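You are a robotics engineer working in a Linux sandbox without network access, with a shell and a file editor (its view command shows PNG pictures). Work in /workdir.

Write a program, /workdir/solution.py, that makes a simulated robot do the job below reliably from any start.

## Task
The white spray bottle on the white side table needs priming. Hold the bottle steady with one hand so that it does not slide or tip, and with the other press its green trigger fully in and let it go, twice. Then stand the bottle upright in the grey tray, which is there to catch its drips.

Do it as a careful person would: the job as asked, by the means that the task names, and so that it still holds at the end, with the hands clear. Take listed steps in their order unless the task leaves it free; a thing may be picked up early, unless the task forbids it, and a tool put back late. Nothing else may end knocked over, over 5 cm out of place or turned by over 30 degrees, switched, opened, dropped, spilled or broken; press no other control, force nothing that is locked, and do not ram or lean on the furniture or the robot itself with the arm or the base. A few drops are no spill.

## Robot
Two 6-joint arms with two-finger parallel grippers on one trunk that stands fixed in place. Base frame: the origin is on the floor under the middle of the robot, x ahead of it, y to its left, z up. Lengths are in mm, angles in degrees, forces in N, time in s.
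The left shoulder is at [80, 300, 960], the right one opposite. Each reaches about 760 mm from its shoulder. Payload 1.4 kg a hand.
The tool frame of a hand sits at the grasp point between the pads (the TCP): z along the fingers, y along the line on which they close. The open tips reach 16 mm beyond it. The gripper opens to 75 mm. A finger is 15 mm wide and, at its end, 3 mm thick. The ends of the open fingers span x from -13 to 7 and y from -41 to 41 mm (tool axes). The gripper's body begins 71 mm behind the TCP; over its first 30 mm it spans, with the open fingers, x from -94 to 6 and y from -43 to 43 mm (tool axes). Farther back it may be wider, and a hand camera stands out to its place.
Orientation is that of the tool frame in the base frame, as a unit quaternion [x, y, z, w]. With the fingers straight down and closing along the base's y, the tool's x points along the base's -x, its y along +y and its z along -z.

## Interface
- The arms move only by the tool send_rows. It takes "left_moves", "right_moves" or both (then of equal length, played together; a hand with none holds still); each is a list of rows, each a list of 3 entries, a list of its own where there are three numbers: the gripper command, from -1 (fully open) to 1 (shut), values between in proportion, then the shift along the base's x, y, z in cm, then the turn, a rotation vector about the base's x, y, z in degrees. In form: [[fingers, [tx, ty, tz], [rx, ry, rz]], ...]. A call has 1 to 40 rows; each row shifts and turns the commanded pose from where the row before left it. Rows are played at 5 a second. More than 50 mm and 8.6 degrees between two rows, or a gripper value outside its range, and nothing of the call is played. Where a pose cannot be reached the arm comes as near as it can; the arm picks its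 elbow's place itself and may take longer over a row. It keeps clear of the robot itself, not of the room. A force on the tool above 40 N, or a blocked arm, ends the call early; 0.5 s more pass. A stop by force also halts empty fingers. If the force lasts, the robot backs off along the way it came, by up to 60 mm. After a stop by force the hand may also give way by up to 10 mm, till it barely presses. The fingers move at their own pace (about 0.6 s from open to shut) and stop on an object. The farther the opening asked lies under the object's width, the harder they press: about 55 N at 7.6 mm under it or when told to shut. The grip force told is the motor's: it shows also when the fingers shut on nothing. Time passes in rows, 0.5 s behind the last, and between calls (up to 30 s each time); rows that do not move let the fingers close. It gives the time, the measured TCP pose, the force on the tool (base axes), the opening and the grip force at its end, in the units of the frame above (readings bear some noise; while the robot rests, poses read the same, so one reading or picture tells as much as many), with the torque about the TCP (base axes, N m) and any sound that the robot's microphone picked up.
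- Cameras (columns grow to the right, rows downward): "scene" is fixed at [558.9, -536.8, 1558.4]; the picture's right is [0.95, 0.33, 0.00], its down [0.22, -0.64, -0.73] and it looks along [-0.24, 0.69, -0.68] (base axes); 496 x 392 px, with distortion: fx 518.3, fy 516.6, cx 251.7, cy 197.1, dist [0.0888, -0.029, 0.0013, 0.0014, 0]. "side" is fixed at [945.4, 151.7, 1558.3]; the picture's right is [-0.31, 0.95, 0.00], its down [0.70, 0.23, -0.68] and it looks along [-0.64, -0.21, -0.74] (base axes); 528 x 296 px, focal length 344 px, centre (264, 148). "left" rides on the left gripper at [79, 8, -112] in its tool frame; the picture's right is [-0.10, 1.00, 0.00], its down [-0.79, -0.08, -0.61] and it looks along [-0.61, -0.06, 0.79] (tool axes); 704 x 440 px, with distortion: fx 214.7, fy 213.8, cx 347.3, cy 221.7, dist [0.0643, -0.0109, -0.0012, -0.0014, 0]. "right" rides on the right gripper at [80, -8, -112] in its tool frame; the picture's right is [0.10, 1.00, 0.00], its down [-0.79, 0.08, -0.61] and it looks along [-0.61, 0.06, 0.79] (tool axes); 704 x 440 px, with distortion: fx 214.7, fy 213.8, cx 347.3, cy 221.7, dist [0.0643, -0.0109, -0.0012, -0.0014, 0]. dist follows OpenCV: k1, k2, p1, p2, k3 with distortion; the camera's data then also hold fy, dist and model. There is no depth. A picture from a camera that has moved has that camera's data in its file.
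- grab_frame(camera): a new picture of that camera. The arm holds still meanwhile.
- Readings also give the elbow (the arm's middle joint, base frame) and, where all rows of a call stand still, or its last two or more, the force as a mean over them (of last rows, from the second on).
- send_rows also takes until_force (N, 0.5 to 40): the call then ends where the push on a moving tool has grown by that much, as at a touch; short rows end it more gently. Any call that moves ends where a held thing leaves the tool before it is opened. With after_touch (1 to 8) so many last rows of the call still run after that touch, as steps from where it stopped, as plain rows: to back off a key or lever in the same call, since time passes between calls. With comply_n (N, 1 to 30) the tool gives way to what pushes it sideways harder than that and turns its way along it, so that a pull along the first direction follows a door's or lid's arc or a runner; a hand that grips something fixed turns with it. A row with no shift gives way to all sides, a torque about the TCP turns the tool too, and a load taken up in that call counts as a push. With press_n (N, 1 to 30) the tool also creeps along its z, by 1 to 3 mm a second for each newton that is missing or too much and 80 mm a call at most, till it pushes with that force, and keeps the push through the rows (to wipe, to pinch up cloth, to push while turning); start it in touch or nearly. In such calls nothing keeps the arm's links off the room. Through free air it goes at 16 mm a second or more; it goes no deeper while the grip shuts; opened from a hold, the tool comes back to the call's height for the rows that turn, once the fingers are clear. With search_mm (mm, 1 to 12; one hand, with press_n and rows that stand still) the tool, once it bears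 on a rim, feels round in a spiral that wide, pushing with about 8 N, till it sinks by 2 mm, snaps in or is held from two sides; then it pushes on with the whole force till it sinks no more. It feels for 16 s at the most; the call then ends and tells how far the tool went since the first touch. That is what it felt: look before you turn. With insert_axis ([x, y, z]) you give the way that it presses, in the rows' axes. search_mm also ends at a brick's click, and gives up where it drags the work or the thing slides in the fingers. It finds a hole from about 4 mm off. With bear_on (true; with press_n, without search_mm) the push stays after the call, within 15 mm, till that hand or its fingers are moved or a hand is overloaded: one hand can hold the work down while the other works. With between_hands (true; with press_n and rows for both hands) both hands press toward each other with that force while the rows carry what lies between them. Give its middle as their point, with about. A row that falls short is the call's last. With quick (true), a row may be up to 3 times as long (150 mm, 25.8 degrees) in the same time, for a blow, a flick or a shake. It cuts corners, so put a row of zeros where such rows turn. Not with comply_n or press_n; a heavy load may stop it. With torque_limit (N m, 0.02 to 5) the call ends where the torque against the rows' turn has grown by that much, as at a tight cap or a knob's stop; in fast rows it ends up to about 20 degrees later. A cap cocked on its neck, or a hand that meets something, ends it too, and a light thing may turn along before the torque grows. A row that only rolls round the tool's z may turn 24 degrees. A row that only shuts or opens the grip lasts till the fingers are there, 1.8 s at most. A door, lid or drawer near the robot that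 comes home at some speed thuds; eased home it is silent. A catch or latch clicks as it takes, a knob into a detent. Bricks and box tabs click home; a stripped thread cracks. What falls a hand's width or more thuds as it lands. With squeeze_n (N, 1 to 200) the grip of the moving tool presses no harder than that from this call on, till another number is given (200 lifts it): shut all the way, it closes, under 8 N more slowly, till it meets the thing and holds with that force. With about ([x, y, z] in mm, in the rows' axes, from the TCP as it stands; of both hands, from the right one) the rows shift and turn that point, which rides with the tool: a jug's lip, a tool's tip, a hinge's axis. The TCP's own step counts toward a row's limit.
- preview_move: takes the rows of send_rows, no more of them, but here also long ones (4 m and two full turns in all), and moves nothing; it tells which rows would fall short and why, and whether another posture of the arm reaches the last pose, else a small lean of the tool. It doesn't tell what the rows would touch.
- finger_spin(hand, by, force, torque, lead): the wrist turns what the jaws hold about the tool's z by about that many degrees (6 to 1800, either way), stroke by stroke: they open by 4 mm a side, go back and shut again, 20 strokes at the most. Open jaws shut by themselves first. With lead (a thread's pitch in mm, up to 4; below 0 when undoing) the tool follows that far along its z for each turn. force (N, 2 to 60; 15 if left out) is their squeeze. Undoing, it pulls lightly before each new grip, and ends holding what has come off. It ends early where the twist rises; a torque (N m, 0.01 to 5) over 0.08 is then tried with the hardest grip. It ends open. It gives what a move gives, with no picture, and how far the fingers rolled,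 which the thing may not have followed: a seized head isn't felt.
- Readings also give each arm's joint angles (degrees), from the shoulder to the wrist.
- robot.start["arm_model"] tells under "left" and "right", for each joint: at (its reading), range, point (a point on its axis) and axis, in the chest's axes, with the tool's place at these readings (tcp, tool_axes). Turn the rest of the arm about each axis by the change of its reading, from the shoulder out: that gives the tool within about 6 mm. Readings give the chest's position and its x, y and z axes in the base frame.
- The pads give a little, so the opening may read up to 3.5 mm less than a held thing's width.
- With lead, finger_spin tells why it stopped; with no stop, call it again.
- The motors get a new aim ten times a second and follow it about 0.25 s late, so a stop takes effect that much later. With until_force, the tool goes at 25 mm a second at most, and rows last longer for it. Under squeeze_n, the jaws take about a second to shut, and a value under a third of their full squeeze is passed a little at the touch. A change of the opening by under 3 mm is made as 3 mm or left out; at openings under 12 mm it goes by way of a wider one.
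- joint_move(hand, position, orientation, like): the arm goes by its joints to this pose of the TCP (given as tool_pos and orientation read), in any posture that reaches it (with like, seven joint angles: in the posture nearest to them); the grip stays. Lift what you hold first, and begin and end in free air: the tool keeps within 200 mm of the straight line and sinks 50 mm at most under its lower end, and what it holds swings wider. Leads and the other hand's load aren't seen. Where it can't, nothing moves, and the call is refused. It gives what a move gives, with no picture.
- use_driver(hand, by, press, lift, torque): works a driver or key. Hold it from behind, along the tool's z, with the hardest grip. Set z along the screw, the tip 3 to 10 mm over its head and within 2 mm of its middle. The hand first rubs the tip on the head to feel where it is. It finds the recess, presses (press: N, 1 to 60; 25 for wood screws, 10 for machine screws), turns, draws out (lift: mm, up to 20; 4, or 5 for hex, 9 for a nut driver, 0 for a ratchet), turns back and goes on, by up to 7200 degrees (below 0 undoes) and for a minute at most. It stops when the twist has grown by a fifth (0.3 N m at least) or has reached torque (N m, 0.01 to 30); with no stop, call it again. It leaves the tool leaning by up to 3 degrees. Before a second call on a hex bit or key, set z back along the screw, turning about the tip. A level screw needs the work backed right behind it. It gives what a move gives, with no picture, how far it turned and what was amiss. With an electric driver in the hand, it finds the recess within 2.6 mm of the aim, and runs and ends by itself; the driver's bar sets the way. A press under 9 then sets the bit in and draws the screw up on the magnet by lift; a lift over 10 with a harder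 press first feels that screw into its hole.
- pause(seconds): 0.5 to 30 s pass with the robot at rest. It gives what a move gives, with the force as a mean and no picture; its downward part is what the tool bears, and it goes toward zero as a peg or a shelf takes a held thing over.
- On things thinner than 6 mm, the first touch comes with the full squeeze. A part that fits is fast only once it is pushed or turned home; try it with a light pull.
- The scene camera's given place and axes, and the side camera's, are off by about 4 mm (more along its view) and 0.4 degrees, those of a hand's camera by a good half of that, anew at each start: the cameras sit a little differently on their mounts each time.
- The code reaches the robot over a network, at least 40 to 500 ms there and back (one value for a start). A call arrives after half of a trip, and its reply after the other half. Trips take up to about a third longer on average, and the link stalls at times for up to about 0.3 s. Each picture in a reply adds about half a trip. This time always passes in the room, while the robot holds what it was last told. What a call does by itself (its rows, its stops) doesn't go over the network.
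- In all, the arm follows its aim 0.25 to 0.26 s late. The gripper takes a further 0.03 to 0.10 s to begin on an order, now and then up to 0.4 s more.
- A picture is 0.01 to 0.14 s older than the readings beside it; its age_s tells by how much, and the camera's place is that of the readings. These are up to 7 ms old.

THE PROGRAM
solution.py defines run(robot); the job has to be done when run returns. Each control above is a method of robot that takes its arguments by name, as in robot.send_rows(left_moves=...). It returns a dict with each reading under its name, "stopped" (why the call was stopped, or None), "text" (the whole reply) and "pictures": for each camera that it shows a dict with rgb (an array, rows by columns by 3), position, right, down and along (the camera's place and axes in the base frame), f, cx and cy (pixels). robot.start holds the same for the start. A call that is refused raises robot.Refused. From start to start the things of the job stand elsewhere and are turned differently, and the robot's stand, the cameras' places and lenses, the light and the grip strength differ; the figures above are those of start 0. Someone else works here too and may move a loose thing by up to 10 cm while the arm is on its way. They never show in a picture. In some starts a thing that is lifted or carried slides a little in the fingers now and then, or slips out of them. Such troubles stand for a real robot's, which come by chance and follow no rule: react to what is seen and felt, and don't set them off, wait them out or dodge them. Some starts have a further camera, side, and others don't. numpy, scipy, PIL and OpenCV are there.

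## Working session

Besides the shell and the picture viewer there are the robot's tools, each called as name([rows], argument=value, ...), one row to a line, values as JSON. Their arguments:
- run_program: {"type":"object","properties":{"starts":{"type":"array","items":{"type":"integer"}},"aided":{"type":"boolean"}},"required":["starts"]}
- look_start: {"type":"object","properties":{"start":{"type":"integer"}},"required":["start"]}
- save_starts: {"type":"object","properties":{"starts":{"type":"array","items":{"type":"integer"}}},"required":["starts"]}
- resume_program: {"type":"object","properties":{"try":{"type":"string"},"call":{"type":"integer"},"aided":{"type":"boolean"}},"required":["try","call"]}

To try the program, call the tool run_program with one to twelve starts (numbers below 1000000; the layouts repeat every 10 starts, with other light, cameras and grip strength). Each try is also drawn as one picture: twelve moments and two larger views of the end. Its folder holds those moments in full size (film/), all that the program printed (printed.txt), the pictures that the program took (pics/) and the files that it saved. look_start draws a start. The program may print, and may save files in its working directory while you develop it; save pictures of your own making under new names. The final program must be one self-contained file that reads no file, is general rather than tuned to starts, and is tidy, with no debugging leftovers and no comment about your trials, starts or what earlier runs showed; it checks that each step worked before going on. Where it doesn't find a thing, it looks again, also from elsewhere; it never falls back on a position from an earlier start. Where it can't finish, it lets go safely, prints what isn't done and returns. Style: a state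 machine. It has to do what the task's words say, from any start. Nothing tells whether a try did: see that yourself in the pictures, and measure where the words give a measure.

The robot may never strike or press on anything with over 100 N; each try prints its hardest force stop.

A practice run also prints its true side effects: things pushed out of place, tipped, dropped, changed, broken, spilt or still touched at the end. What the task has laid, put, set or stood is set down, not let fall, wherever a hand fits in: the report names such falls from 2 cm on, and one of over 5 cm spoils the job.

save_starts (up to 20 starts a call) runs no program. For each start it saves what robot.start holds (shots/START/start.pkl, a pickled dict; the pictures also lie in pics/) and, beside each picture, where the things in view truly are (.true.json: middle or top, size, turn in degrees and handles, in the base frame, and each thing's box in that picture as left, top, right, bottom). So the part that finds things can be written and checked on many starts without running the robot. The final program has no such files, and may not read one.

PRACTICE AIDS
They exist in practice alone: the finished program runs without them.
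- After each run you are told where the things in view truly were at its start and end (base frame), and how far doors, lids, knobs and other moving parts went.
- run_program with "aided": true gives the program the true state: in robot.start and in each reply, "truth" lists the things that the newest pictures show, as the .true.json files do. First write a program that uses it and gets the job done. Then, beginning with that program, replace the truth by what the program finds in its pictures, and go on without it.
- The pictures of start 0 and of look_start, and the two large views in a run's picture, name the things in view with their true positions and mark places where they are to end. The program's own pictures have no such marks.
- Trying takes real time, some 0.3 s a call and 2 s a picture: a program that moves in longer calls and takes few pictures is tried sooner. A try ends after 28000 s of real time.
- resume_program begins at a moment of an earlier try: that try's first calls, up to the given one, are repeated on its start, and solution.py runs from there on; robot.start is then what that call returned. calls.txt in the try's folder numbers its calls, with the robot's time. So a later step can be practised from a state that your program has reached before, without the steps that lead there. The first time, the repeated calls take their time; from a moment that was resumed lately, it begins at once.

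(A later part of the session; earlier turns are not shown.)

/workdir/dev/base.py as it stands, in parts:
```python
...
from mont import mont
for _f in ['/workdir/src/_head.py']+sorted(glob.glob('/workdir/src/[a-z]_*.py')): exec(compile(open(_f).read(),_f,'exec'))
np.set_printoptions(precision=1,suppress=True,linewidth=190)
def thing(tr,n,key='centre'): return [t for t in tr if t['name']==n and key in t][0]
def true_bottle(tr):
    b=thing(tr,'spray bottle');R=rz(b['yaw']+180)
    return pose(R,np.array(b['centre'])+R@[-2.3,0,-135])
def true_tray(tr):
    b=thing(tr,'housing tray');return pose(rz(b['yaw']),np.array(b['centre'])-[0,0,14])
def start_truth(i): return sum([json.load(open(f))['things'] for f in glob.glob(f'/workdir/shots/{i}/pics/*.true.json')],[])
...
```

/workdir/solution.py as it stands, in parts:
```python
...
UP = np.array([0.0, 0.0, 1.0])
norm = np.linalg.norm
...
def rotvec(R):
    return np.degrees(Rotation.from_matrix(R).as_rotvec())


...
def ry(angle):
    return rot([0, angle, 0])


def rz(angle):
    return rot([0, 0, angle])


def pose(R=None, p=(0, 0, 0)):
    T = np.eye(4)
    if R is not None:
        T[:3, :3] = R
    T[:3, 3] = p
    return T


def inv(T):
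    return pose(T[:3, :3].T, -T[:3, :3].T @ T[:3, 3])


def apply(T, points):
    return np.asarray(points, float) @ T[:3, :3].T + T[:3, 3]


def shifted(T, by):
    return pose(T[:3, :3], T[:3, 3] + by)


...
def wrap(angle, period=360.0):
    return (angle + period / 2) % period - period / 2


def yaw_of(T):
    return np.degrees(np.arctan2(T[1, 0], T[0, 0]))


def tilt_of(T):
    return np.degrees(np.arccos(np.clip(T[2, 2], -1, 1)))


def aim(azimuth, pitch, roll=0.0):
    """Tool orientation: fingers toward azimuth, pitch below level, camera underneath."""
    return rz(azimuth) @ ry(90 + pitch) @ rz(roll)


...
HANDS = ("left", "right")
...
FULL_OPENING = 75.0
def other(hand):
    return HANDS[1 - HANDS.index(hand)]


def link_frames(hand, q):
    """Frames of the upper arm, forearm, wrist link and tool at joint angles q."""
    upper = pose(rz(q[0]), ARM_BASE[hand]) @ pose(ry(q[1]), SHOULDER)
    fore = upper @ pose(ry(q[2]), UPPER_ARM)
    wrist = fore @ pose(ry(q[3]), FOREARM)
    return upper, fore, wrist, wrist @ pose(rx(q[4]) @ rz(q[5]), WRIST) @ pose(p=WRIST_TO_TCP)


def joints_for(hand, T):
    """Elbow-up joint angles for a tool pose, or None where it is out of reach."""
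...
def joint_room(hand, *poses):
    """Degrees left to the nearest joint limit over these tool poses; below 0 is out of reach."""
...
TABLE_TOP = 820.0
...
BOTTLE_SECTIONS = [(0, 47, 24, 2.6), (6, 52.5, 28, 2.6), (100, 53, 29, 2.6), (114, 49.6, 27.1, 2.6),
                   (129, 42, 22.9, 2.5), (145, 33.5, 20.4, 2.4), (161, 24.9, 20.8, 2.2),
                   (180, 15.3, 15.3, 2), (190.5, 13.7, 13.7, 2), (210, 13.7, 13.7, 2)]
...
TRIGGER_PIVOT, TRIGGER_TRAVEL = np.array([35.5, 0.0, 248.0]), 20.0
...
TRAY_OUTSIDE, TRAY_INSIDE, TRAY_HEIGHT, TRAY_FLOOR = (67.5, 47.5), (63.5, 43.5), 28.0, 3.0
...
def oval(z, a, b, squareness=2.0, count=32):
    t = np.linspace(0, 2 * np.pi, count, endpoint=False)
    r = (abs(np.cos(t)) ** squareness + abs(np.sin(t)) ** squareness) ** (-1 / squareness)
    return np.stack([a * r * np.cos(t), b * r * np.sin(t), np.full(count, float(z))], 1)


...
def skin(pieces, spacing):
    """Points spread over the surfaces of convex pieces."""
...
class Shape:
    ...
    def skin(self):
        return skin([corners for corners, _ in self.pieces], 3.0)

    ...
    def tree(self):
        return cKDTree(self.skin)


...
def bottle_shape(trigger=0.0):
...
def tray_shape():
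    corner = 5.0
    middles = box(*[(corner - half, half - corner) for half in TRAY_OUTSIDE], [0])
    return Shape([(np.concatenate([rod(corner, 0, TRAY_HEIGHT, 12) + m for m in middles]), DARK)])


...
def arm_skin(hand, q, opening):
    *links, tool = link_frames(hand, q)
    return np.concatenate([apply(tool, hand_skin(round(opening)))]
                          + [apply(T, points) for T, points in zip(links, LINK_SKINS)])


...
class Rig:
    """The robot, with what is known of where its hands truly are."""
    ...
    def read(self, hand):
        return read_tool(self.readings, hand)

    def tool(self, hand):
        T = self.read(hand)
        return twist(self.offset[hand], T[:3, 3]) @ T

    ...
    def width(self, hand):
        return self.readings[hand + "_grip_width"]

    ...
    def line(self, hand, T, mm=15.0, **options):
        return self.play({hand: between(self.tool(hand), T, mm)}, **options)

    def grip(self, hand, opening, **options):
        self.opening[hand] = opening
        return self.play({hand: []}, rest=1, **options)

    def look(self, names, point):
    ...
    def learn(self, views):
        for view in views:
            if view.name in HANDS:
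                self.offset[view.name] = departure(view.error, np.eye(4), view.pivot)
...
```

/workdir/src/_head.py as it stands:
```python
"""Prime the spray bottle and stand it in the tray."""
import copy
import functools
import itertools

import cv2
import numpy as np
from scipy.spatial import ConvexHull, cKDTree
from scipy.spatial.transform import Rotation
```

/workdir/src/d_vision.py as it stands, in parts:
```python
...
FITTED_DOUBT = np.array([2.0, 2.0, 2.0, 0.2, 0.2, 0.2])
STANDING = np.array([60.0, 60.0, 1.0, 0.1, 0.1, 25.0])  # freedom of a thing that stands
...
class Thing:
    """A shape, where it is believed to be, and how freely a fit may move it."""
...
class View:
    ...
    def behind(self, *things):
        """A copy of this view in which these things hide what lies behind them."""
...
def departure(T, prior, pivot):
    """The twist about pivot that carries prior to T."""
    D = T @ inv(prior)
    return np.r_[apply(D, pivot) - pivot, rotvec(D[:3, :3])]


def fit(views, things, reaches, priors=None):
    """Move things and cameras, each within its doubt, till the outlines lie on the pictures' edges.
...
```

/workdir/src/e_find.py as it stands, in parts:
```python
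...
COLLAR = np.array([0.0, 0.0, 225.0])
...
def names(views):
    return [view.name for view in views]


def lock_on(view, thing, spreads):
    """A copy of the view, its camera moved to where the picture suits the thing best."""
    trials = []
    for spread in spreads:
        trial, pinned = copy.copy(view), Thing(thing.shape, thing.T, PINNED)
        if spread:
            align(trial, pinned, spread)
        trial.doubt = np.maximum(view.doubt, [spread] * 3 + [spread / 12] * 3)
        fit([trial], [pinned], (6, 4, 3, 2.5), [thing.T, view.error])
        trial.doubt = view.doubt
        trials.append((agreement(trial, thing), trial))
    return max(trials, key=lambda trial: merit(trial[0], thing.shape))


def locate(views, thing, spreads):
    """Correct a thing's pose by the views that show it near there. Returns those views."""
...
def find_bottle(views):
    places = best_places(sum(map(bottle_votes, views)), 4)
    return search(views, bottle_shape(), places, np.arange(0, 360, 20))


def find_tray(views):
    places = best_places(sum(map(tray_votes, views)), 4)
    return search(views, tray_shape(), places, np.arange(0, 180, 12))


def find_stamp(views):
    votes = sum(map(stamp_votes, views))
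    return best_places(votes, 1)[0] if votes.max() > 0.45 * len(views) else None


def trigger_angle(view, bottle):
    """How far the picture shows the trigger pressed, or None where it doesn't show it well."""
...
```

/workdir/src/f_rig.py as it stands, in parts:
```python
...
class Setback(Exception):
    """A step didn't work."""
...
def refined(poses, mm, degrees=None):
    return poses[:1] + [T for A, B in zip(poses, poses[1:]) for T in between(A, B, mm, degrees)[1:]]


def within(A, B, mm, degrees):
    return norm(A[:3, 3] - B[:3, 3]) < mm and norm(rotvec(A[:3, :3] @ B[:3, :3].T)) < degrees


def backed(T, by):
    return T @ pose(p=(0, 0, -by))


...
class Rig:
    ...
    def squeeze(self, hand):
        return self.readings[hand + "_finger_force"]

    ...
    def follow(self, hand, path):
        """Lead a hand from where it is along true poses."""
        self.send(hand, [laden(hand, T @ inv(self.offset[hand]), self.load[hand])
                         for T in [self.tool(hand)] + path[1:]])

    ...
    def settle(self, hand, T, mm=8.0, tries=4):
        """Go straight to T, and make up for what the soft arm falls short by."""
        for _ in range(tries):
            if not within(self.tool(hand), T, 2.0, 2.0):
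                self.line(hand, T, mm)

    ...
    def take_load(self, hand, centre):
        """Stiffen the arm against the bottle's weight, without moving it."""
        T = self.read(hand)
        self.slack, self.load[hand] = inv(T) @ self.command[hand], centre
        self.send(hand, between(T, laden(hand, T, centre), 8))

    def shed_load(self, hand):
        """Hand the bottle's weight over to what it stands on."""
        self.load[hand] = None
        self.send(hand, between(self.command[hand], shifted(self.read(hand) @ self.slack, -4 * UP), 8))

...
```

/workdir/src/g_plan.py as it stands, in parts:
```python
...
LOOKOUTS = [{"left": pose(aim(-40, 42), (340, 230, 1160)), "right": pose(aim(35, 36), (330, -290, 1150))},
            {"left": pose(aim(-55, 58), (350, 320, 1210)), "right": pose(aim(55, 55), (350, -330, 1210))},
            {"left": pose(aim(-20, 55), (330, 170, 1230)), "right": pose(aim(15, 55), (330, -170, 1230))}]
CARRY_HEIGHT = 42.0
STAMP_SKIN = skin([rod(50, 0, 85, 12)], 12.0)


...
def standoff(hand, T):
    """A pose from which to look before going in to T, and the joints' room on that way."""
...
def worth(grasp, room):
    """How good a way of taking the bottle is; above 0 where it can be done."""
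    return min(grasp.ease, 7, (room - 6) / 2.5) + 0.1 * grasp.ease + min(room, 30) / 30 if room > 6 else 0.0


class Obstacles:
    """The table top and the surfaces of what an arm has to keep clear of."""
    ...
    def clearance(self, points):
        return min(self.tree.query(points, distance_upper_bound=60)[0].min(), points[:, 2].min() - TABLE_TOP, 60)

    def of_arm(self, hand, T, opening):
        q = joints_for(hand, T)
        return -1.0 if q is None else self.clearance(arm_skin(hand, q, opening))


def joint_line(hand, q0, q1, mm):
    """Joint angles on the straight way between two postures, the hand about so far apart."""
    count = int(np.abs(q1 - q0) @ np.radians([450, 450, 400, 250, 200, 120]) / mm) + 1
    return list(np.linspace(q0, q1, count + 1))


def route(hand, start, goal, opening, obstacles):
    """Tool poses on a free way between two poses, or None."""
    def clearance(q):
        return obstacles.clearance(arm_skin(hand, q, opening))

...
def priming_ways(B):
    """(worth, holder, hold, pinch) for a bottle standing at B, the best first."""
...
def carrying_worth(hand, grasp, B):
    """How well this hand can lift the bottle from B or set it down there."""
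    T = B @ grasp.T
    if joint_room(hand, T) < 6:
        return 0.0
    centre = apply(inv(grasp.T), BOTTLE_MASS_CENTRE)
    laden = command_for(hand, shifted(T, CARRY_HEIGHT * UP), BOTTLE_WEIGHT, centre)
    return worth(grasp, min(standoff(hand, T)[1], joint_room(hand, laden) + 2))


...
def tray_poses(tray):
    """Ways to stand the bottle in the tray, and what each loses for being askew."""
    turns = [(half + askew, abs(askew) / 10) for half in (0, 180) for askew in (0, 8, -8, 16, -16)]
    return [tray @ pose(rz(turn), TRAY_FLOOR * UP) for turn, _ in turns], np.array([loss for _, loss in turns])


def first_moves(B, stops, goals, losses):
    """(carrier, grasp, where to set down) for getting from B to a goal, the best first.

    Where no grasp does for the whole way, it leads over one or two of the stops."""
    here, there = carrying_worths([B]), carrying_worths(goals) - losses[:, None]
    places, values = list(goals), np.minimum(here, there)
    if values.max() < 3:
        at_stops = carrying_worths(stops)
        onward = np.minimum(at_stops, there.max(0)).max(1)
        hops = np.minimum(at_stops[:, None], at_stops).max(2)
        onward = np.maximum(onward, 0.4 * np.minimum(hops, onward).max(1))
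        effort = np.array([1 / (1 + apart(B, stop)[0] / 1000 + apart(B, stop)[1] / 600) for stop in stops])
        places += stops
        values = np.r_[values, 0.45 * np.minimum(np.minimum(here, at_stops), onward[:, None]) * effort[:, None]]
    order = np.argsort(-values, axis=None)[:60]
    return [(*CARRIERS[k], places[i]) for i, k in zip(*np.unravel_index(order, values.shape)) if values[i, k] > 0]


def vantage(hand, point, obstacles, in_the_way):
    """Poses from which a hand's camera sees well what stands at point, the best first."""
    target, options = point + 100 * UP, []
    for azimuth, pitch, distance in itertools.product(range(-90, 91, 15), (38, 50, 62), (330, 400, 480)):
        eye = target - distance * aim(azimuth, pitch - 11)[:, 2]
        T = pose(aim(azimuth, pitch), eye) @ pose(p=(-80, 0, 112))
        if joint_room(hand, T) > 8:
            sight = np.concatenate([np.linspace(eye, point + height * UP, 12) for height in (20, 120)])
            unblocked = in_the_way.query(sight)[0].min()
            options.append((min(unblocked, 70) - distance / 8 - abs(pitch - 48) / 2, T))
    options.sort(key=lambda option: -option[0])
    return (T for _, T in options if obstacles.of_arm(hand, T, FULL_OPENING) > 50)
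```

View /workdir/pics/a.png

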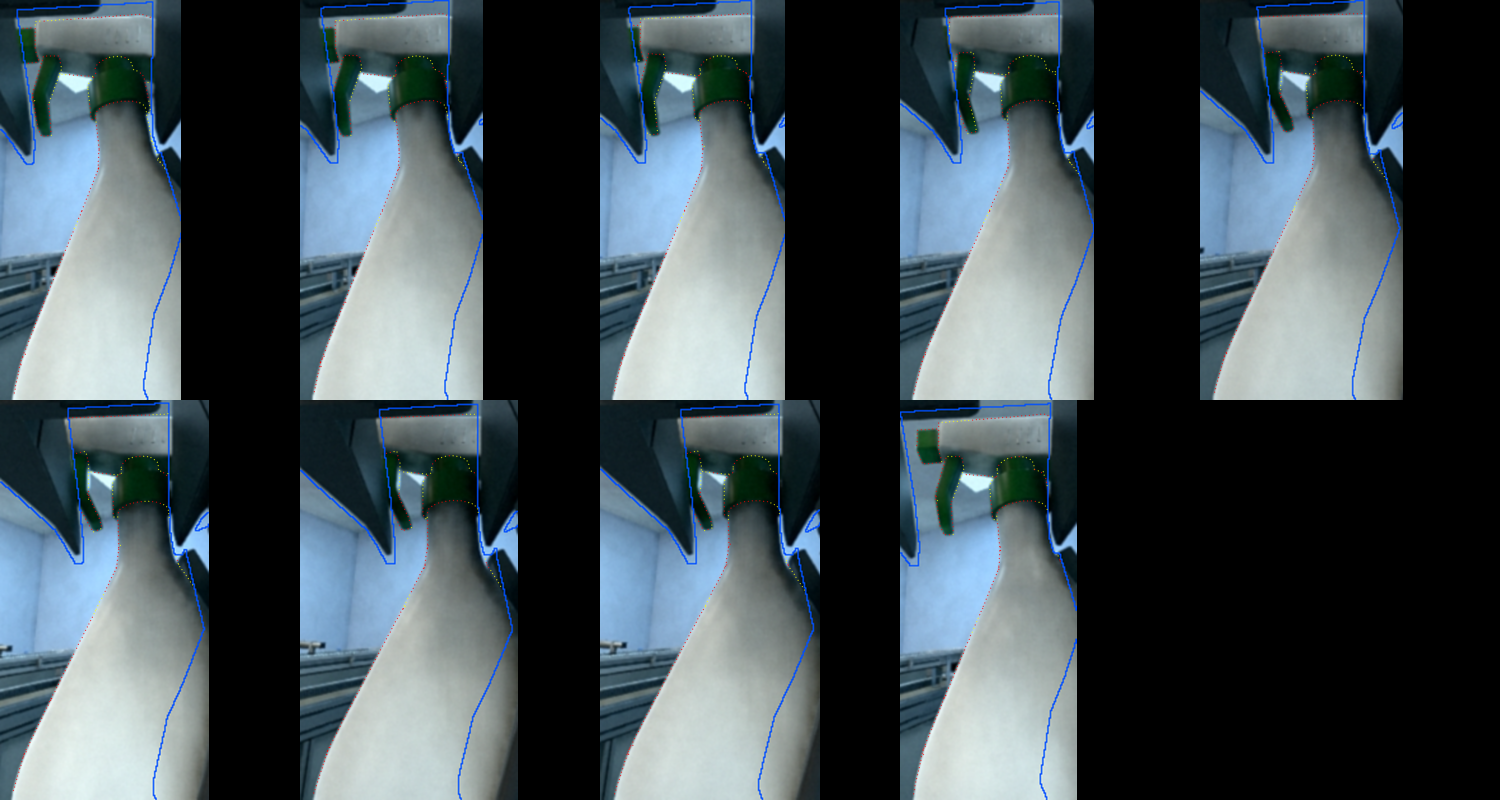

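```bash
cd /workdir && python - <<'EOF'
p='src/g_plan.py';s=open(p).read()
s=s.replace('''    centre = apply(inv(grasp.T), BOTTLE_MASS_CENTRE)
    laden = command_for(hand, shifted(T, CARRY_HEIGHT * UP), BOTTLE_WEIGHT, centre)
    return worth(grasp, min(standoff(hand, T)[1], joint_room(hand, laden) + 2))
''','''    lifted = laden(hand, shifted(T, CARRY_HEIGHT * UP), apply(inv(grasp.T), BOTTLE_MASS_CENTRE))
    return worth(grasp, min(standoff(hand, T)[1], joint_room(hand, lifted) + 2))
''')
s=s.replace('''        effort = np.array([1 / (1 + apart(B, stop)[0] / 1000 + apart(B, stop)[1] / 600) for stop in stops])
''','''        effort = np.array([1 / (1 + norm(departure(stop, B, B[:3, 3]) / np.repeat([1000, 600], 3))) for stop in stops])
''')
s=s.replace('''    order = np.argsort(-values, axis=None)[:60]
''','''    order = np.argsort(-values, axis=None)[:200]
''')
s=s.replace('''        return min(self.tree.query(points, distance_upper_bound=60)[0].min(), points[:, 2].min() - TABLE_TOP, 60)
''','''        heights = points[:, 2] - TABLE_TOP - 110 * (abs(points[:, 1]) > WORK_HALF_WIDTH)
        return min(self.tree.query(points, distance_upper_bound=60)[0].min(), heights.min(), 60)
''')
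s=s.replace('''CARRY_HEIGHT = 42.0
''','''CARRY_HEIGHT = 42.0
WORK_HALF_WIDTH = 430.0  # farther to the side, the arms stay high
''')
s=s.replace('''        return -1.0 if q is None else self.clearance(arm_skin(hand, q, opening))
''','''        return -1.0 if q is None else self.clearance(arm_skin(hand, q, opening))

    def admit(self, hand, T, opening):
        """Whether a hand has room to go in to T and out again."""
        return all(self.of_arm(hand, stage, opening) > 10 for stage in (T, backed(T, 40), backed(T, 75))) \\
            and self.of_arm(hand, standoff(hand, T)[0], opening) > 25
''')
a=s.index('def vantage')
s=s[:a]+'''def carry_path(hand, in_hand, start, goal):
    """Poses of the upright bottle from above start to above goal, or None where the arm can't follow."""
    def above(B):
        return pose(rz(yaw_of(B)), (*apply(B, COLLAR)[:2], TABLE_TOP + CARRY_HEIGHT))

    ends = [joints_for(hand, above(B) @ inv(in_hand)) for B in (start, goal)]
    if any(q is None for q in ends):
        return None
    path = [above(link_frames(hand, q)[3] @ in_hand) for q in joint_line(hand, *ends, 25)]
    centre = apply(in_hand, BOTTLE_MASS_CENTRE)
    return path if joint_room(hand, *[laden(hand, B @ inv(in_hand), centre) for B in path]) > 0 else None


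def vantages(hand, point, in_the_way, other_eye):
    """Poses from which a hand's camera sees what stands at point well, the best first."""
    target, options = point + 100 * UP, []
    other_sight = (target - other_eye) / norm(target - other_eye)
    for azimuth, pitch, distance in itertools.product(range(-90, 91, 15), (38, 50, 62), (330, 400, 480)):
        sight = aim(azimuth, pitch - 11)[:, 2]
        eye = target - distance * sight
        T = pose(aim(azimuth, pitch), eye) @ pose(p=(-80, 0, 112))
        if joint_room(hand, T) > 8:
            rays = np.concatenate([np.linspace(eye, point + height * UP, 12) for height in (20, 120)])
            unblocked = min(in_the_way.query(rays)[0].min(), 70)
            options.append((unblocked - distance / 8 - abs(pitch - 48) / 2 - 80 * max(sight @ other_sight - 0.6, 0), T))
    return [T for _, T in sorted(options, key=lambda option: -option[0])]
'''
open(p,'w').write(s)
EOF
cat > src/h_job.py <<'EOF'
# ---------------------------------------------------------------- the job

State = enum.Enum("State", "RAISE SURVEY PLAN HOLD REACH_TRIGGER PRESS LET_GO PICK LIFT CARRY AIM LOWER "
                           "WITHDRAW RECOVER GIVE_UP END")
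PRESSES = 2
PRESSED_WIDTHS = (38.0, 55.0)  # of fingers that squeeze the trigger home against the collar
NECK_WIDTHS = (20.0, 37.0)
MOST_SETBACKS, MOST_PICKS = 10, 8


def in_tray(B, tray, slack):
    """Whether the bottle's base lies within the tray's walls."""
    base = apply(inv(tray) @ B, oval(*BOTTLE_SECTIONS[1]))
    return (abs(base[:, :2]) < np.array(TRAY_INSIDE) + slack).all()


class Job:
    """The state machine: each state is a method that returns the next state or raises a Setback."""

    def __init__(self, robot):
        self.rig = Rig(robot)
        self.bottle = self.tray = self.stamp = None
        self.presses = self.picks = self.setbacks = 0
        self.placed = False
        self.grasps = {}      # of the hands that are at the bottle, in the order they came
        self.plan = None      # what the next states carry out
        self.carrier = None   # the hand that has the bottle off the table
        self.in_hand = None   # the bottle's pose in that hand
        self.goal = None      # where it is to be set down

    def run(self):
        steps = {State.RAISE: self.raise_hands, State.SURVEY: self.survey, State.PLAN: self.make_plan,
                 State.HOLD: self.hold, State.REACH_TRIGGER: self.reach_trigger, State.PRESS: self.press,
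                 State.LET_GO: self.let_go, State.PICK: self.pick, State.LIFT: self.lift,
                 State.CARRY: self.carry, State.AIM: self.take_aim, State.LOWER: self.lower,
                 State.WITHDRAW: self.withdraw, State.RECOVER: self.recover, State.GIVE_UP: self.give_up}
        state = State.RAISE
        while state is not State.END:
            try:
                state = steps[state]()
            except (Setback, self.rig.robot.Refused) as setback:
                print(f"{state.name}: {setback}")
                self.setbacks += 1
                state = State.RECOVER if self.setbacks < MOST_SETBACKS else State.GIVE_UP
        undone = [f"the trigger was pressed {self.presses} of {PRESSES} times"] * (self.presses < PRESSES) \
            + ["the bottle isn't seen standing in the tray"] * (not self.placed)
        print("Not done: " + "; ".join(undone) if undone else "Done: the bottle is primed and stands in the tray.")

    # ---- what the states share

    def furniture(self):
        """Surface points of the tray and the stamp, as far as they are known."""
        return [apply(self.tray.T, tray_shape().skin)] * (self.tray is not None) if self.stamp is None \
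            else [apply(self.tray.T, tray_shape().skin), STAMP_SKIN + self.stamp]

    def surroundings(self, *skins):
        if self.tray:
            skins += (apply(self.tray.T, self.tray.shape.skin),)
        if self.stamp is not None:
            skins += (STAMP_SKIN + self.stamp,)
        return Obstacles(*skins)

    def bottle_skin(self):
        return [apply(self.bottle.T, self.bottle.shape.skin)] if self.bottle else []

    def travel(self, hand, T):
        """Take an empty hand to T through free air."""
        rig = self.rig
        if not within(rig.tool(hand), T, 40, 12):
            path = route(hand, rig.tool(hand), T, rig.opening[hand],
                         self.surroundings(rig.skin(other(hand)), *self.bottle_skin()))
            if path is None:
                raise Setback(f"the {hand} hand has no free way")
            rig.follow(hand, path)

    def sight(self, hand, *cameras):
        """Find the standing bottle anew in relation to a hand."""
        views = self.rig.look([hand, *cameras], apply(self.bottle.T, COLLAR))
        bottle = Thing(bottle_shape(), self.bottle.T, STANDING if cameras else NEARLY_KNOWN)
        kept = locate(views, bottle, [0, 40])
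        if hand not in names(kept):
            raise Setback(f"the {hand} hand doesn't see the bottle where it stood")
        self.rig.learn(kept)
        self.bottle = bottle

    def approach(self, hand, grasp):
        """Bring an open hand in to a grasp, looking again at each stage."""
        rig, planned = self.rig, self.bottle.T
        rig.opening[hand] = grasp.opening
        self.travel(hand, standoff(hand, planned @ grasp.T)[0])
        self.sight(hand, *rig.fixed_cameras)
        if not within(self.bottle.T, planned, 20, 8):
            raise Setback("the bottle isn't where it stood")
        self.grasps[hand] = grasp
        for back, mm in ((75, 15), (40, 8), (0, 6)):
            rig.settle(hand, backed(self.bottle.T @ grasp.T, back), mm)
            expected = inv(self.bottle.T) @ rig.tool(hand)
            self.sight(hand)
            if not within(inv(self.bottle.T) @ rig.tool(hand), expected, 18, 9):
                raise Setback("the bottle has shifted before the hand")
        rig.settle(hand, self.bottle.T @ grasp.T, 5)

    def find_things(self, views):
        """Find the standing bottle, the tray and the stamp in these views."""
        found = find_bottle(views)
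        if not found:
            return False
        self.bottle, kept = found
        self.rig.learn(kept)
        views = [view.behind(self.bottle) for view in updated(views, kept)]
        self.stamp = find_stamp(views)
        found = find_tray(views)
        if not found:
            return False
        self.tray, tray_views = found
        return True

    def watch(self):
        """Find the carried bottle and the tray in the same pictures."""
        rig, hand = self.rig, self.carrier
        bottle = Thing(bottle_shape(), rig.tool(hand) @ self.in_hand, LOOSE)
        views = rig.look([*rig.fixed_cameras, other(hand), hand], bottle.T[:3, 3])
        distant = [view.behind(bottle) for view in views if view.name != hand]
        tray = Thing(tray_shape(), self.tray.T)
        tray_views = locate(distant, tray, [0, 32])
        if len(tray_views) < 2:
            tray, tray_views = find_tray(distant) or (tray, tray_views)
        if not tray_views:
            raise Setback("the tray isn't seen")
        self.tray = tray
        priors = [view.error for view in views]
        tied = updated(views, tray_views, FITTED_DOUBT)
        kept = locate(tied, bottle, [0, 30])
        if not set(names(kept)) - {hand}:
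            raise Setback("the carried bottle isn't seen")
        views = updated(updated(views, tray_views), kept)
        used = [k for k, view in enumerate(views) if view.name in names(kept + tray_views)]
        fit([views[k] for k in used], [bottle, tray], (3, 2.5, 2.5), [bottle.T, tray.T] + [priors[k] for k in used])
        rig.learn([views[k] for k in used])
        self.bottle, self.in_hand = bottle, inv(rig.tool(hand)) @ bottle.T
        rig.load[hand] = rig.load[hand] if rig.load[hand] is None else apply(self.in_hand, BOTTLE_MASS_CENTRE)

    def free_stops(self):
        """Poses in which the bottle can stand on the table, where it is or on the way to the tray."""
        here, there = self.bottle.T[:3, 3], self.tray.T[:3, 3]
        places = [np.r_[(here + t * (there - here))[:2], TABLE_TOP] for t in (0, 0.3, 0.6)]
        stops = [pose(rz(yaw), place) for place in places for yaw in range(0, 360, 15)]
        things = self.surroundings().tree
        return [B for B in stops if things.query(apply(B, oval(*BOTTLE_SECTIONS[1])))[0].min() > 18
                and norm(B[:3, 3] - there) > 80]

    def free_carry(self, hand, in_hand, start, goal):
        """The bottle's poses on a free way from above start to above goal, or None."""
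        path = carry_path(hand, in_hand, start, goal)
        if path is None:
            return None
        around = self.surroundings()
        bases = np.concatenate([apply(B, oval(*BOTTLE_SECTIONS[1])) for B in path])
        clear = around.clearance(bases) > 10 and around.admit(hand, goal @ inv(in_hand), 60) \
            and all(around.of_arm(hand, B @ inv(in_hand), 30) > 15 for B in path[::2])
        return path if clear else None

    def priming_plan(self, B):
        around = self.surroundings()
        for _, holder, hold, pinch in priming_ways(B)[:150]:
            if around.admit(holder, B @ hold.T, hold.opening):
                arm = arm_skin(holder, joints_for(holder, B @ hold.T), hold.width)
                if self.surroundings(arm).admit(other(holder), B @ pinch.T, pinch.opening):
                    return holder, hold, pinch
        return None

    def carrying_plan(self, goals, losses):
        B, around = self.bottle.T, self.surroundings()
        for hand, grasp, goal in first_moves(B, self.free_stops(), goals, losses):
            if around.admit(hand, B @ grasp.T, grasp.opening) and self.free_carry(hand, inv(grasp.T), B, goal):
                return hand, grasp, goal
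        raise Setback("no way to carry the bottle is within reach")

    def holds_bottle(self, hand):
        return NECK_WIDTHS[0] < self.rig.width(hand) < NECK_WIDTHS[1] and self.rig.squeeze(hand) > 15

    def check_hold(self):
        holder, hold, _ = self.plan
        if abs(self.rig.width(holder) - hold.width) > 7 or self.rig.squeeze(holder) < 15:
            raise Setback("the bottle isn't held")

    def seen_trigger(self, hand):
        view, = self.rig.look([hand], apply(self.bottle.T, COLLAR))
        return trigger_angle(lock_on(view, self.bottle, [0, 20])[1], self.bottle)

    # ---- the states

    def raise_hands(self):
        for hand in HANDS:
            self.rig.line(hand, pose(aim(0, 42), (380, self.rig.tool(hand)[1, 3], 1160)), 30)
        return State.SURVEY

    def survey(self):
        for lookout in LOOKOUTS:
            for hand in HANDS:
                self.rig.opening[hand] = FULL_OPENING
                self.travel(hand, lookout[hand])
            if self.find_things(self.rig.look([*self.rig.fixed_cameras, *HANDS], np.array([560, 0, TABLE_TOP]))):
                return State.PLAN
        raise Setback("the standing bottle or the tray isn't found")

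    def make_plan(self):
        self.placed = in_tray(self.bottle.T, self.tray.T, 5)
        if self.presses < PRESSES:
            self.plan = self.priming_plan(self.bottle.T)
            if self.plan:
                return State.HOLD
            goals = [B for B in self.free_stops() if not within(B, self.bottle.T, 20, 10) and priming_ways(B)]
            losses = np.array([max(0, 9 - priming_ways(B)[0][0]) / 2 for B in goals])
        elif self.placed:
            return State.END
        else:
            goals, losses = tray_poses(self.tray.T)
        if not goals or self.picks >= MOST_PICKS:
            return State.GIVE_UP
        self.plan = self.carrying_plan(goals, losses)
        return State.PICK

    def hold(self):
        holder, hold, _ = self.plan
        self.approach(holder, hold)
        self.rig.grip(holder, 0)
        self.check_hold()
        return State.REACH_TRIGGER

    def reach_trigger(self):
        holder, _, pinch = self.plan
        self.approach(other(holder), pinch)
        return State.PRESS

    def press(self):
        hand = other(self.plan[0])
        self.check_hold()
        self.rig.grip(hand, 0)
        angle = self.seen_trigger(hand)
        felt = PRESSED_WIDTHS[0] < self.rig.width(hand) < PRESSED_WIDTHS[1]
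        if not (felt if angle is None else angle >= TRIGGER_TRAVEL - (6 if felt else 0)):
            raise Setback("the trigger didn't go fully in")
        self.presses += 1
        return State.LET_GO

    def let_go(self):
        hand = other(self.plan[0])
        self.rig.grip(hand, FULL_OPENING)
        for _ in range(2):
            self.rig.settle(hand, self.bottle.T @ self.plan[2].T, 5)
            self.sight(hand)
            if (self.seen_trigger(hand) or 0) <= 2:
                return State.PRESS if self.presses < PRESSES else State.WITHDRAW
        raise Setback("the trigger didn't come back")

    def pick(self):
        rig = self.rig
        hand, grasp, self.goal = self.plan
        self.picks += 1
        self.approach(hand, grasp)
        rig.grip(hand, 0)
        if not self.holds_bottle(hand):
            raise Setback("the fingers didn't close on the neck")
        self.sight(hand)
        self.in_hand = inv(rig.tool(hand)) @ self.bottle.T
        self.post_watcher(hand)
        return State.LIFT

    def post_watcher(self, hand):
        """Bring the free hand's camera to where it sees the goal, out of the carrying arm's way."""
        rig, watcher = self.rig, other(hand)
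        path = carry_path(hand, self.in_hand, self.bottle.T, self.goal) or [self.bottle.T, self.goal]
        poses = path[::3] + [self.goal]
        tools = [B @ inv(self.in_hand) for B in poses]
        postures = [q for T in tools + [standoff(hand, tools[-1])[0]] if (q := joints_for(hand, T)) is not None]
        arms = [arm_skin(hand, q, 60) for q in postures]
        swept = self.surroundings(*arms, *[apply(B, self.bottle.shape.skin[::7]) for B in poses])
        options = vantages(watcher, self.goal[:3, 3], cKDTree(np.concatenate(arms[-2:])), rig.fixed_cameras["scene"])
        for T in options + [lookout[watcher] for lookout in LOOKOUTS]:
            if swept.of_arm(watcher, T, FULL_OPENING) > 55:
                return self.travel(watcher, T)
        raise Setback("the free hand has no place out of the way")

    def lift(self):
        rig, hand = self.rig, self.plan[0]
        self.carrier = hand
        rig.take_load(hand, apply(self.in_hand, BOTTLE_MASS_CENTRE))
        above = pose(rz(yaw_of(self.bottle.T)), (*self.bottle.T[:2, 3], TABLE_TOP + CARRY_HEIGHT))
        rig.settle(hand, above @ inv(self.in_hand), 8, tries=2)
        for _ in range(3):
            self.watch()
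            if within(self.bottle.T, pose(rz(yaw_of(self.bottle.T)), (*self.bottle.T[:2, 3], above[2, 3])), 6, 5):
                return State.CARRY
            rig.settle(hand, above @ inv(self.in_hand), 8, tries=2)
        raise Setback("the bottle doesn't come up")

    def carry(self):
        hand = self.carrier
        path = self.free_carry(hand, self.in_hand, self.bottle.T, self.goal)
        if path is None:
            raise Setback("the way to set the bottle down isn't free")
        self.rig.follow(hand, refined([self.rig.tool(hand)] + [B @ inv(self.in_hand) for B in path], 14, 4))
        self.rig.settle(hand, path[-1] @ inv(self.in_hand), 8, tries=2)
        return State.AIM

    def take_aim(self):
        rig, hand = self.rig, self.carrier
        for _ in range(5):
            tray = self.tray.T
            self.watch()
            if in_tray(self.goal, tray, 5):
                self.goal = self.tray.T @ pose(rz(180 * round(wrap(yaw_of(tray) - yaw_of(self.tray.T)) / 180))) \
                    @ inv(tray) @ self.goal
            above = pose(self.goal[:3, :3], (*self.goal[:2, 3], TABLE_TOP + CARRY_HEIGHT))
            if not within(self.bottle.T, above, 40, 20):
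                return State.CARRY
            if within(self.bottle.T, above, 5, 3):
                return State.LOWER
            rig.settle(hand, above @ inv(self.in_hand), 6, tries=3)
        raise Setback("the bottle doesn't come to rest over its place")

    def lower(self):
        rig, hand = self.rig, self.carrier
        rig.settle(hand, shifted(self.goal, 16 * UP) @ inv(self.in_hand), 5, tries=2)
        rig.line(hand, shifted(self.goal, -2 * UP) @ inv(self.in_hand), 4)
        rig.shed_load(hand)
        self.watch()
        if self.bottle.T[2, 3] - self.goal[2, 3] > 9 or tilt_of(self.bottle.T) > 7:
            print("LOWER: the bottle doesn't stand flat")
            self.setbacks += 1
            return State.LIFT if self.setbacks < MOST_SETBACKS else State.GIVE_UP
        self.carrier = None
        return State.WITHDRAW

    def withdraw(self):
        rig = self.rig
        for hand in reversed(list(self.grasps)):
            rig.grip(hand, self.grasps[hand].opening)
            T = rig.tool(hand)
            rig.line(hand, backed(T, 40), 8)
            rig.line(hand, backed(T, 75), 12)
            del self.grasps[hand]
            rig.line(hand, standoff(hand, T)[0], 20)
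            self.travel(hand, LOOKOUTS[0][hand])
        return State.SURVEY

    def recover(self):
        hand = self.carrier
        if hand and self.holds_bottle(hand):
            self.bottle.T = self.rig.tool(hand) @ self.in_hand
            for goal in sorted(self.free_stops(), key=lambda B: norm(departure(B, self.bottle.T, B[:3, 3]))):
                if self.free_carry(hand, self.in_hand, self.bottle.T, goal):
                    self.goal = goal
                    return State.CARRY
            return State.GIVE_UP
        if hand:
            self.carrier = self.rig.load[hand] = None
        return State.WITHDRAW

    def give_up(self):
        """Set down what is carried, and take the hands away."""
        rig, hand = self.rig, self.carrier
        with contextlib.suppress(Setback, rig.robot.Refused):
            if hand and rig.load[hand] is not None:
                B = rig.tool(hand) @ self.in_hand
                rig.line(hand, pose(rz(yaw_of(B)), (*B[:2, 3], TABLE_TOP)) @ inv(self.in_hand), 4)
                rig.shed_load(hand)
        with contextlib.suppress(Setback, rig.robot.Refused):
            self.withdraw()
        return State.END


def run(robot):
    Job(robot).run()
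EOF
python - <<'EOF'
p='/workdir/src/h_job.py';s=open(p).read()
a=s.index('    def furniture');b=s.index('    def surroundings');s=s[:a]+s[b:];open(p,'w').write(s)
p='/workdir/src/_head.py';s=open(p).read()
s=s.replace('import copy\n','import contextlib\nimport copy\nimport enum\n');open(p,'w').write(s)
p='/workdir/src/d_vision.py';s=open(p).read()
s=s.replace('''LOOSE = ''','''NEARLY_KNOWN = np.array([2.0, 2.0, 0.5, 0.1, 0.1, 1.0])
LOOSE = ''');open(p,'w').write(s)
p='/workdir/src/e_find.py';s=open(p).read()
s=s.replace('''def lock_on(''','''def updated(views, fitted, doubt=None):
    """Copies of the views, with the camera errors of those that have been fitted."""
    views = [copy.copy(view) for view in views]
    for view, source in itertools.product(views, fitted):
        if view.name == source.name:
            view.error, view.doubt = source.error, view.doubt if doubt is None else doubt
    return views


def lock_on(''');open(p,'w').write(s)
EOF
cat > dev/probe.py <<'EOF'


# ======== development probe (never part of the final program)
import pickle, time, traceback
np.set_printoptions(precision=1, suppress=True, linewidth=200)
LOG = []
def _thing(tr, n, key='centre'):
    l = [t for t in tr or [] if t['name'] == n and key in t]
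    return l[0] if l else None
def _tb(tr):
    b = _thing(tr, 'spray bottle')
    if not b: return None
    R = rz(b['yaw'] + 180)
    return pose(R, np.array(b['centre']) + R @ [-2.3, 0, -135])
def _desc(g): return f'az{yaw_of(g.T@pose(ry(-90))):.0f}/p{np.degrees(np.arcsin(-g.T[2,2])):.0f}/w{g.width}'
class _Spy:
    def __init__(s, r): s.r, s.start, s.Refused, s.last, s.n = r, r.start, r.Refused, r.start, 0
    def send_rows(s, **k):
        s.last = s.r.send_rows(**k); s.n += 1; return s.last
    def pause(s, **k):
        s.last = s.r.pause(**k); s.n += 1; return s.last
    def grab_frame(s, **k):
        r = s.r.grab_frame(**k); s.n += 1; c = k['camera']; J = s.job
        p = dict(r['pictures'][c]); p['jpg'] = cv2.imencode('.png', p.pop('rgb'))[1]
        LOG.append(dict(n=s.n, state=J._st, cam=c, pic=p, truth=r.get('truth'), r={a: b for a, b in J.rig.readings.items() if a not in ('pictures', 'text', 'truth')},
                        offset=dict(J.rig.offset), camerr=dict(J.rig.camera_error), B=J.bottle and J.bottle.T, tray=J.tray and J.tray.T, in_hand=J.in_hand, carrier=J.carrier))
        if r.get('truth'): s.truth = r['truth']
        return r
def _tell(J, tag):
    tr = J.rig.robot.last.get('truth'); out = [f'#{J.rig.robot.n} {J.rig.readings["time"]:.0f}s', tag]
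    if J.bottle:
        B = J.bottle.T; out += ['B', B[:3, 3], f'{yaw_of(B):.0f} t{tilt_of(B):.1f}']
        b = _thing(tr, 'spray bottle')
        if b: out += ['| true', _tb(tr)[:3, 3], f'{wrap(b["yaw"]+180):.0f} t{b["tilt"]}']
        t = _thing(tr, 'spray bottle trigger', 'now')
        if t and t['now'] > .5: out += ['trig', t['now']]
        for h, g in J.grasps.items():
            G = B @ g.T
            out += ['|', h[0], apply(inv(G), J.rig.tool(h)[:3, 3]), rotvec((inv(G) @ J.rig.tool(h))[:3, :3]), f'w{J.rig.width(h)} f{J.rig.squeeze(h)}']
    print(*out)
def _wrap(name, after=None):
    f = getattr(Job, name)
    def g(J, *a, **k):
        if after is None: J._st = name
        r = f(J, *a, **k)
        if after: after(J, r, *a)
        else:
            if name == 'make_plan' and r in (State.HOLD, State.PICK):
                print('   plan', J.plan[0], _desc(J.plan[1]), _desc(J.plan[2]) if r is State.HOLD else (J.plan[2][:3, 3], round(yaw_of(J.plan[2]))), 'tray', J.tray.T[:2, 3], round(yaw_of(J.tray.T)), 'stamp', J.stamp)
            elif name not in ('raise_hands', 'make_plan'): _tell(J, name)
        return r
    setattr(Job, name, g)
for _n in 'raise_hands survey make_plan hold reach_trigger press let_go pick lift carry take_aim lower withdraw recover give_up'.split(): _wrap(_n)
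if VERBOSE:
    _wrap('sight', lambda J, r, h, *c: _tell(J, f'  sight {h[0]} off {np.r_[J.rig.offset[h][:3,3],rotvec(J.rig.offset[h][:3,:3])]}'))
    _wrap('watch', lambda J, r: _tell(J, f'  watch tray {J.tray.T[:2,3]} {yaw_of(J.tray.T):.0f} F{J.rig.readings[J.carrier+"_wrist_force"]}'))
    _wrap('seen_trigger', lambda J, r, h: print('   angle', r))
def run(robot):
    spy = _Spy(robot); J = spy.job = Job(spy); J._st = ''; t = time.process_time()
    try: J.run()
    except Exception: print(traceback.format_exc())
    print('cpu', round(time.process_time() - t), 'pictures', len(LOG), 'setbacks', J.setbacks)
    pickle.dump(LOG, open('log.pkl', 'wb'))
EOF
cat > dev/mk.sh <<'EOF'
#!/bin/bash
# usage: dev/mk.sh [verbose level] ; without argument: the final program
cd /workdir; python - "$@" <<'PY'
import glob,sys
parts=[open(f).read().strip('\n') for f in ['src/_head.py']+sorted(glob.glob('src/[a-z]_*.py'))]
s=parts[0]+'\n\n'+'\n\n\n'.join(parts[1:])+'\n'
if len(sys.argv)>1: s+=f'\nVERBOSE={sys.argv[1]}\n'+open('dev/probe.py').read()
open('solution.py','w').write(s)
PY
python -c "import solution" && wc -l solution.py
EOF
dev/mk.sh 1
cat > dev/p2.py <<'EOF'
exec(open('/workdir/dev/base.py').read())
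def desc(g): return f'az{yaw_of(g.T@pose(ry(-90))):.0f} p{np.degrees(np.arcsin(-g.T[2,2])):.0f} w{g.width}'
class R: pass
class Fake:
    Refused=KeyError
    def __init__(s,st): s.start=st
def job(i):
    J=Job(Fake(pickle.load(open(f'shots/{i}/start.pkl','rb'))));tr=start_truth(i)
    J.bottle=Thing(bottle_shape(),true_bottle(tr));J.tray=Thing(tray_shape(),true_tray(tr));J.stamp=np.r_[thing(tr,'rubber stamp')['centre'][:2],820]
    return J
if __name__=='__main__':
  for i in range(10):
    J=job(i);t=time.time()
    H,hold,pinch=J.priming_plan(J.bottle.T);t1=time.time()-t
    h,g,D=J.carrying_plan(*tray_poses(J.tray.T));J.in_hand=inv(g.T);J.goal=D
    t2=time.time()-t-t1
    J.travel=lambda w,T:print('   watcher',T[:3,3],round(yaw_of(T@pose(ry(-90)))),round(np.degrees(np.arcsin(-T[2,2]))))
    print(i,H,desc(hold),desc(pinch),'| carry',h,desc(g),D[:3,3],round(wrap(yaw_of(D)-yaw_of(J.tray.T),180)),round(wrap(yaw_of(D)-yaw_of(J.bottle.T))),round(carrying_worth(h,g,J.bottle.T),1),round(carrying_worth(h,g,D),1),round(t1,1),round(t2,1))
    J.post_watcher(h)
EOF
python dev/p2.py
```

```text
1475 solution.py
0 right az0 p20 w22 az-110 p-0 w30 | carry left az-110 p-0 w30 [575. 103. 823.] -8 93 8.8 8.8 0.7 2.1
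   watcher [ 330. -290. 1150.] 35 36
1 right az0 p30 w56 az-90 p14 w30 | carry right az0 p20 w30 [436. 220. 823.] -16 91 6.0 8.9 0.4 2.4
   watcher [ 284.8  260.5 1066.9] -15 38
2 right az0 p20 w56 az-100 p14 w30 | carry right az0 p-0 w30 [692.  35. 823.] 0 23 8.8 8.9 0.2 1.2
   watcher [ 581.3  145.7 1066.9] -45 38
3 right az180 p20 w22 az80 p-0 w30 | carry right az180 p-0 w30 [548.8  34.  820. ] 31 -54 8.7 8.7 0.3 9.3
   watcher [ 508.3  185.2 1063.9] -75 38
4 left az0 p15 w56 az100 p20 w30 | carry left az0 p20 w30 [585.  37. 823.] 0 -46 8.9 8.9 0.2 2.5
   watcher [ 439.9 -214.3 1135. ] 60 38
5 right az180 p20 w22 az80 p-0 w30 | carry left az110 p-0 w30 [601. -83. 823.] 0 -11 8.8 8.8 0.2 1.9
   watcher [ 491.6 -272.6 1098.7] 60 38
6 right az180 p45 w22 az110 p-0 w30 | carry left az110 p-0 w30 [671. 127. 823.] 0 51 8.8 8.7 0.1 1.8
   watcher [ 330. -290. 1150.] 35 36
7 right az0 p30 w56 az-90 p14 w30 | carry left az0 p30 w30 [440.  47. 823.] 0 -11 8.9 8.9 0.3 2.0
   watcher [ 330. -290. 1150.] 35 36
8 left az0 p15 w56 az100 p20 w30 | carry right az100 p14 w30 [627. -29. 823.] 16 -85 5.5 7.1 0.2 2.3
   watcher [ 517.6  160.6 1098.7] -60 38
9 right az180 p30 w22 az90 p-0 w30 | carry right az180 p-0 w30 [702. -47. 823.] 0 36 8.6 8.7 0.2 1.3
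   watcher [ 496.8  158.2 1135. ] -45 38
```

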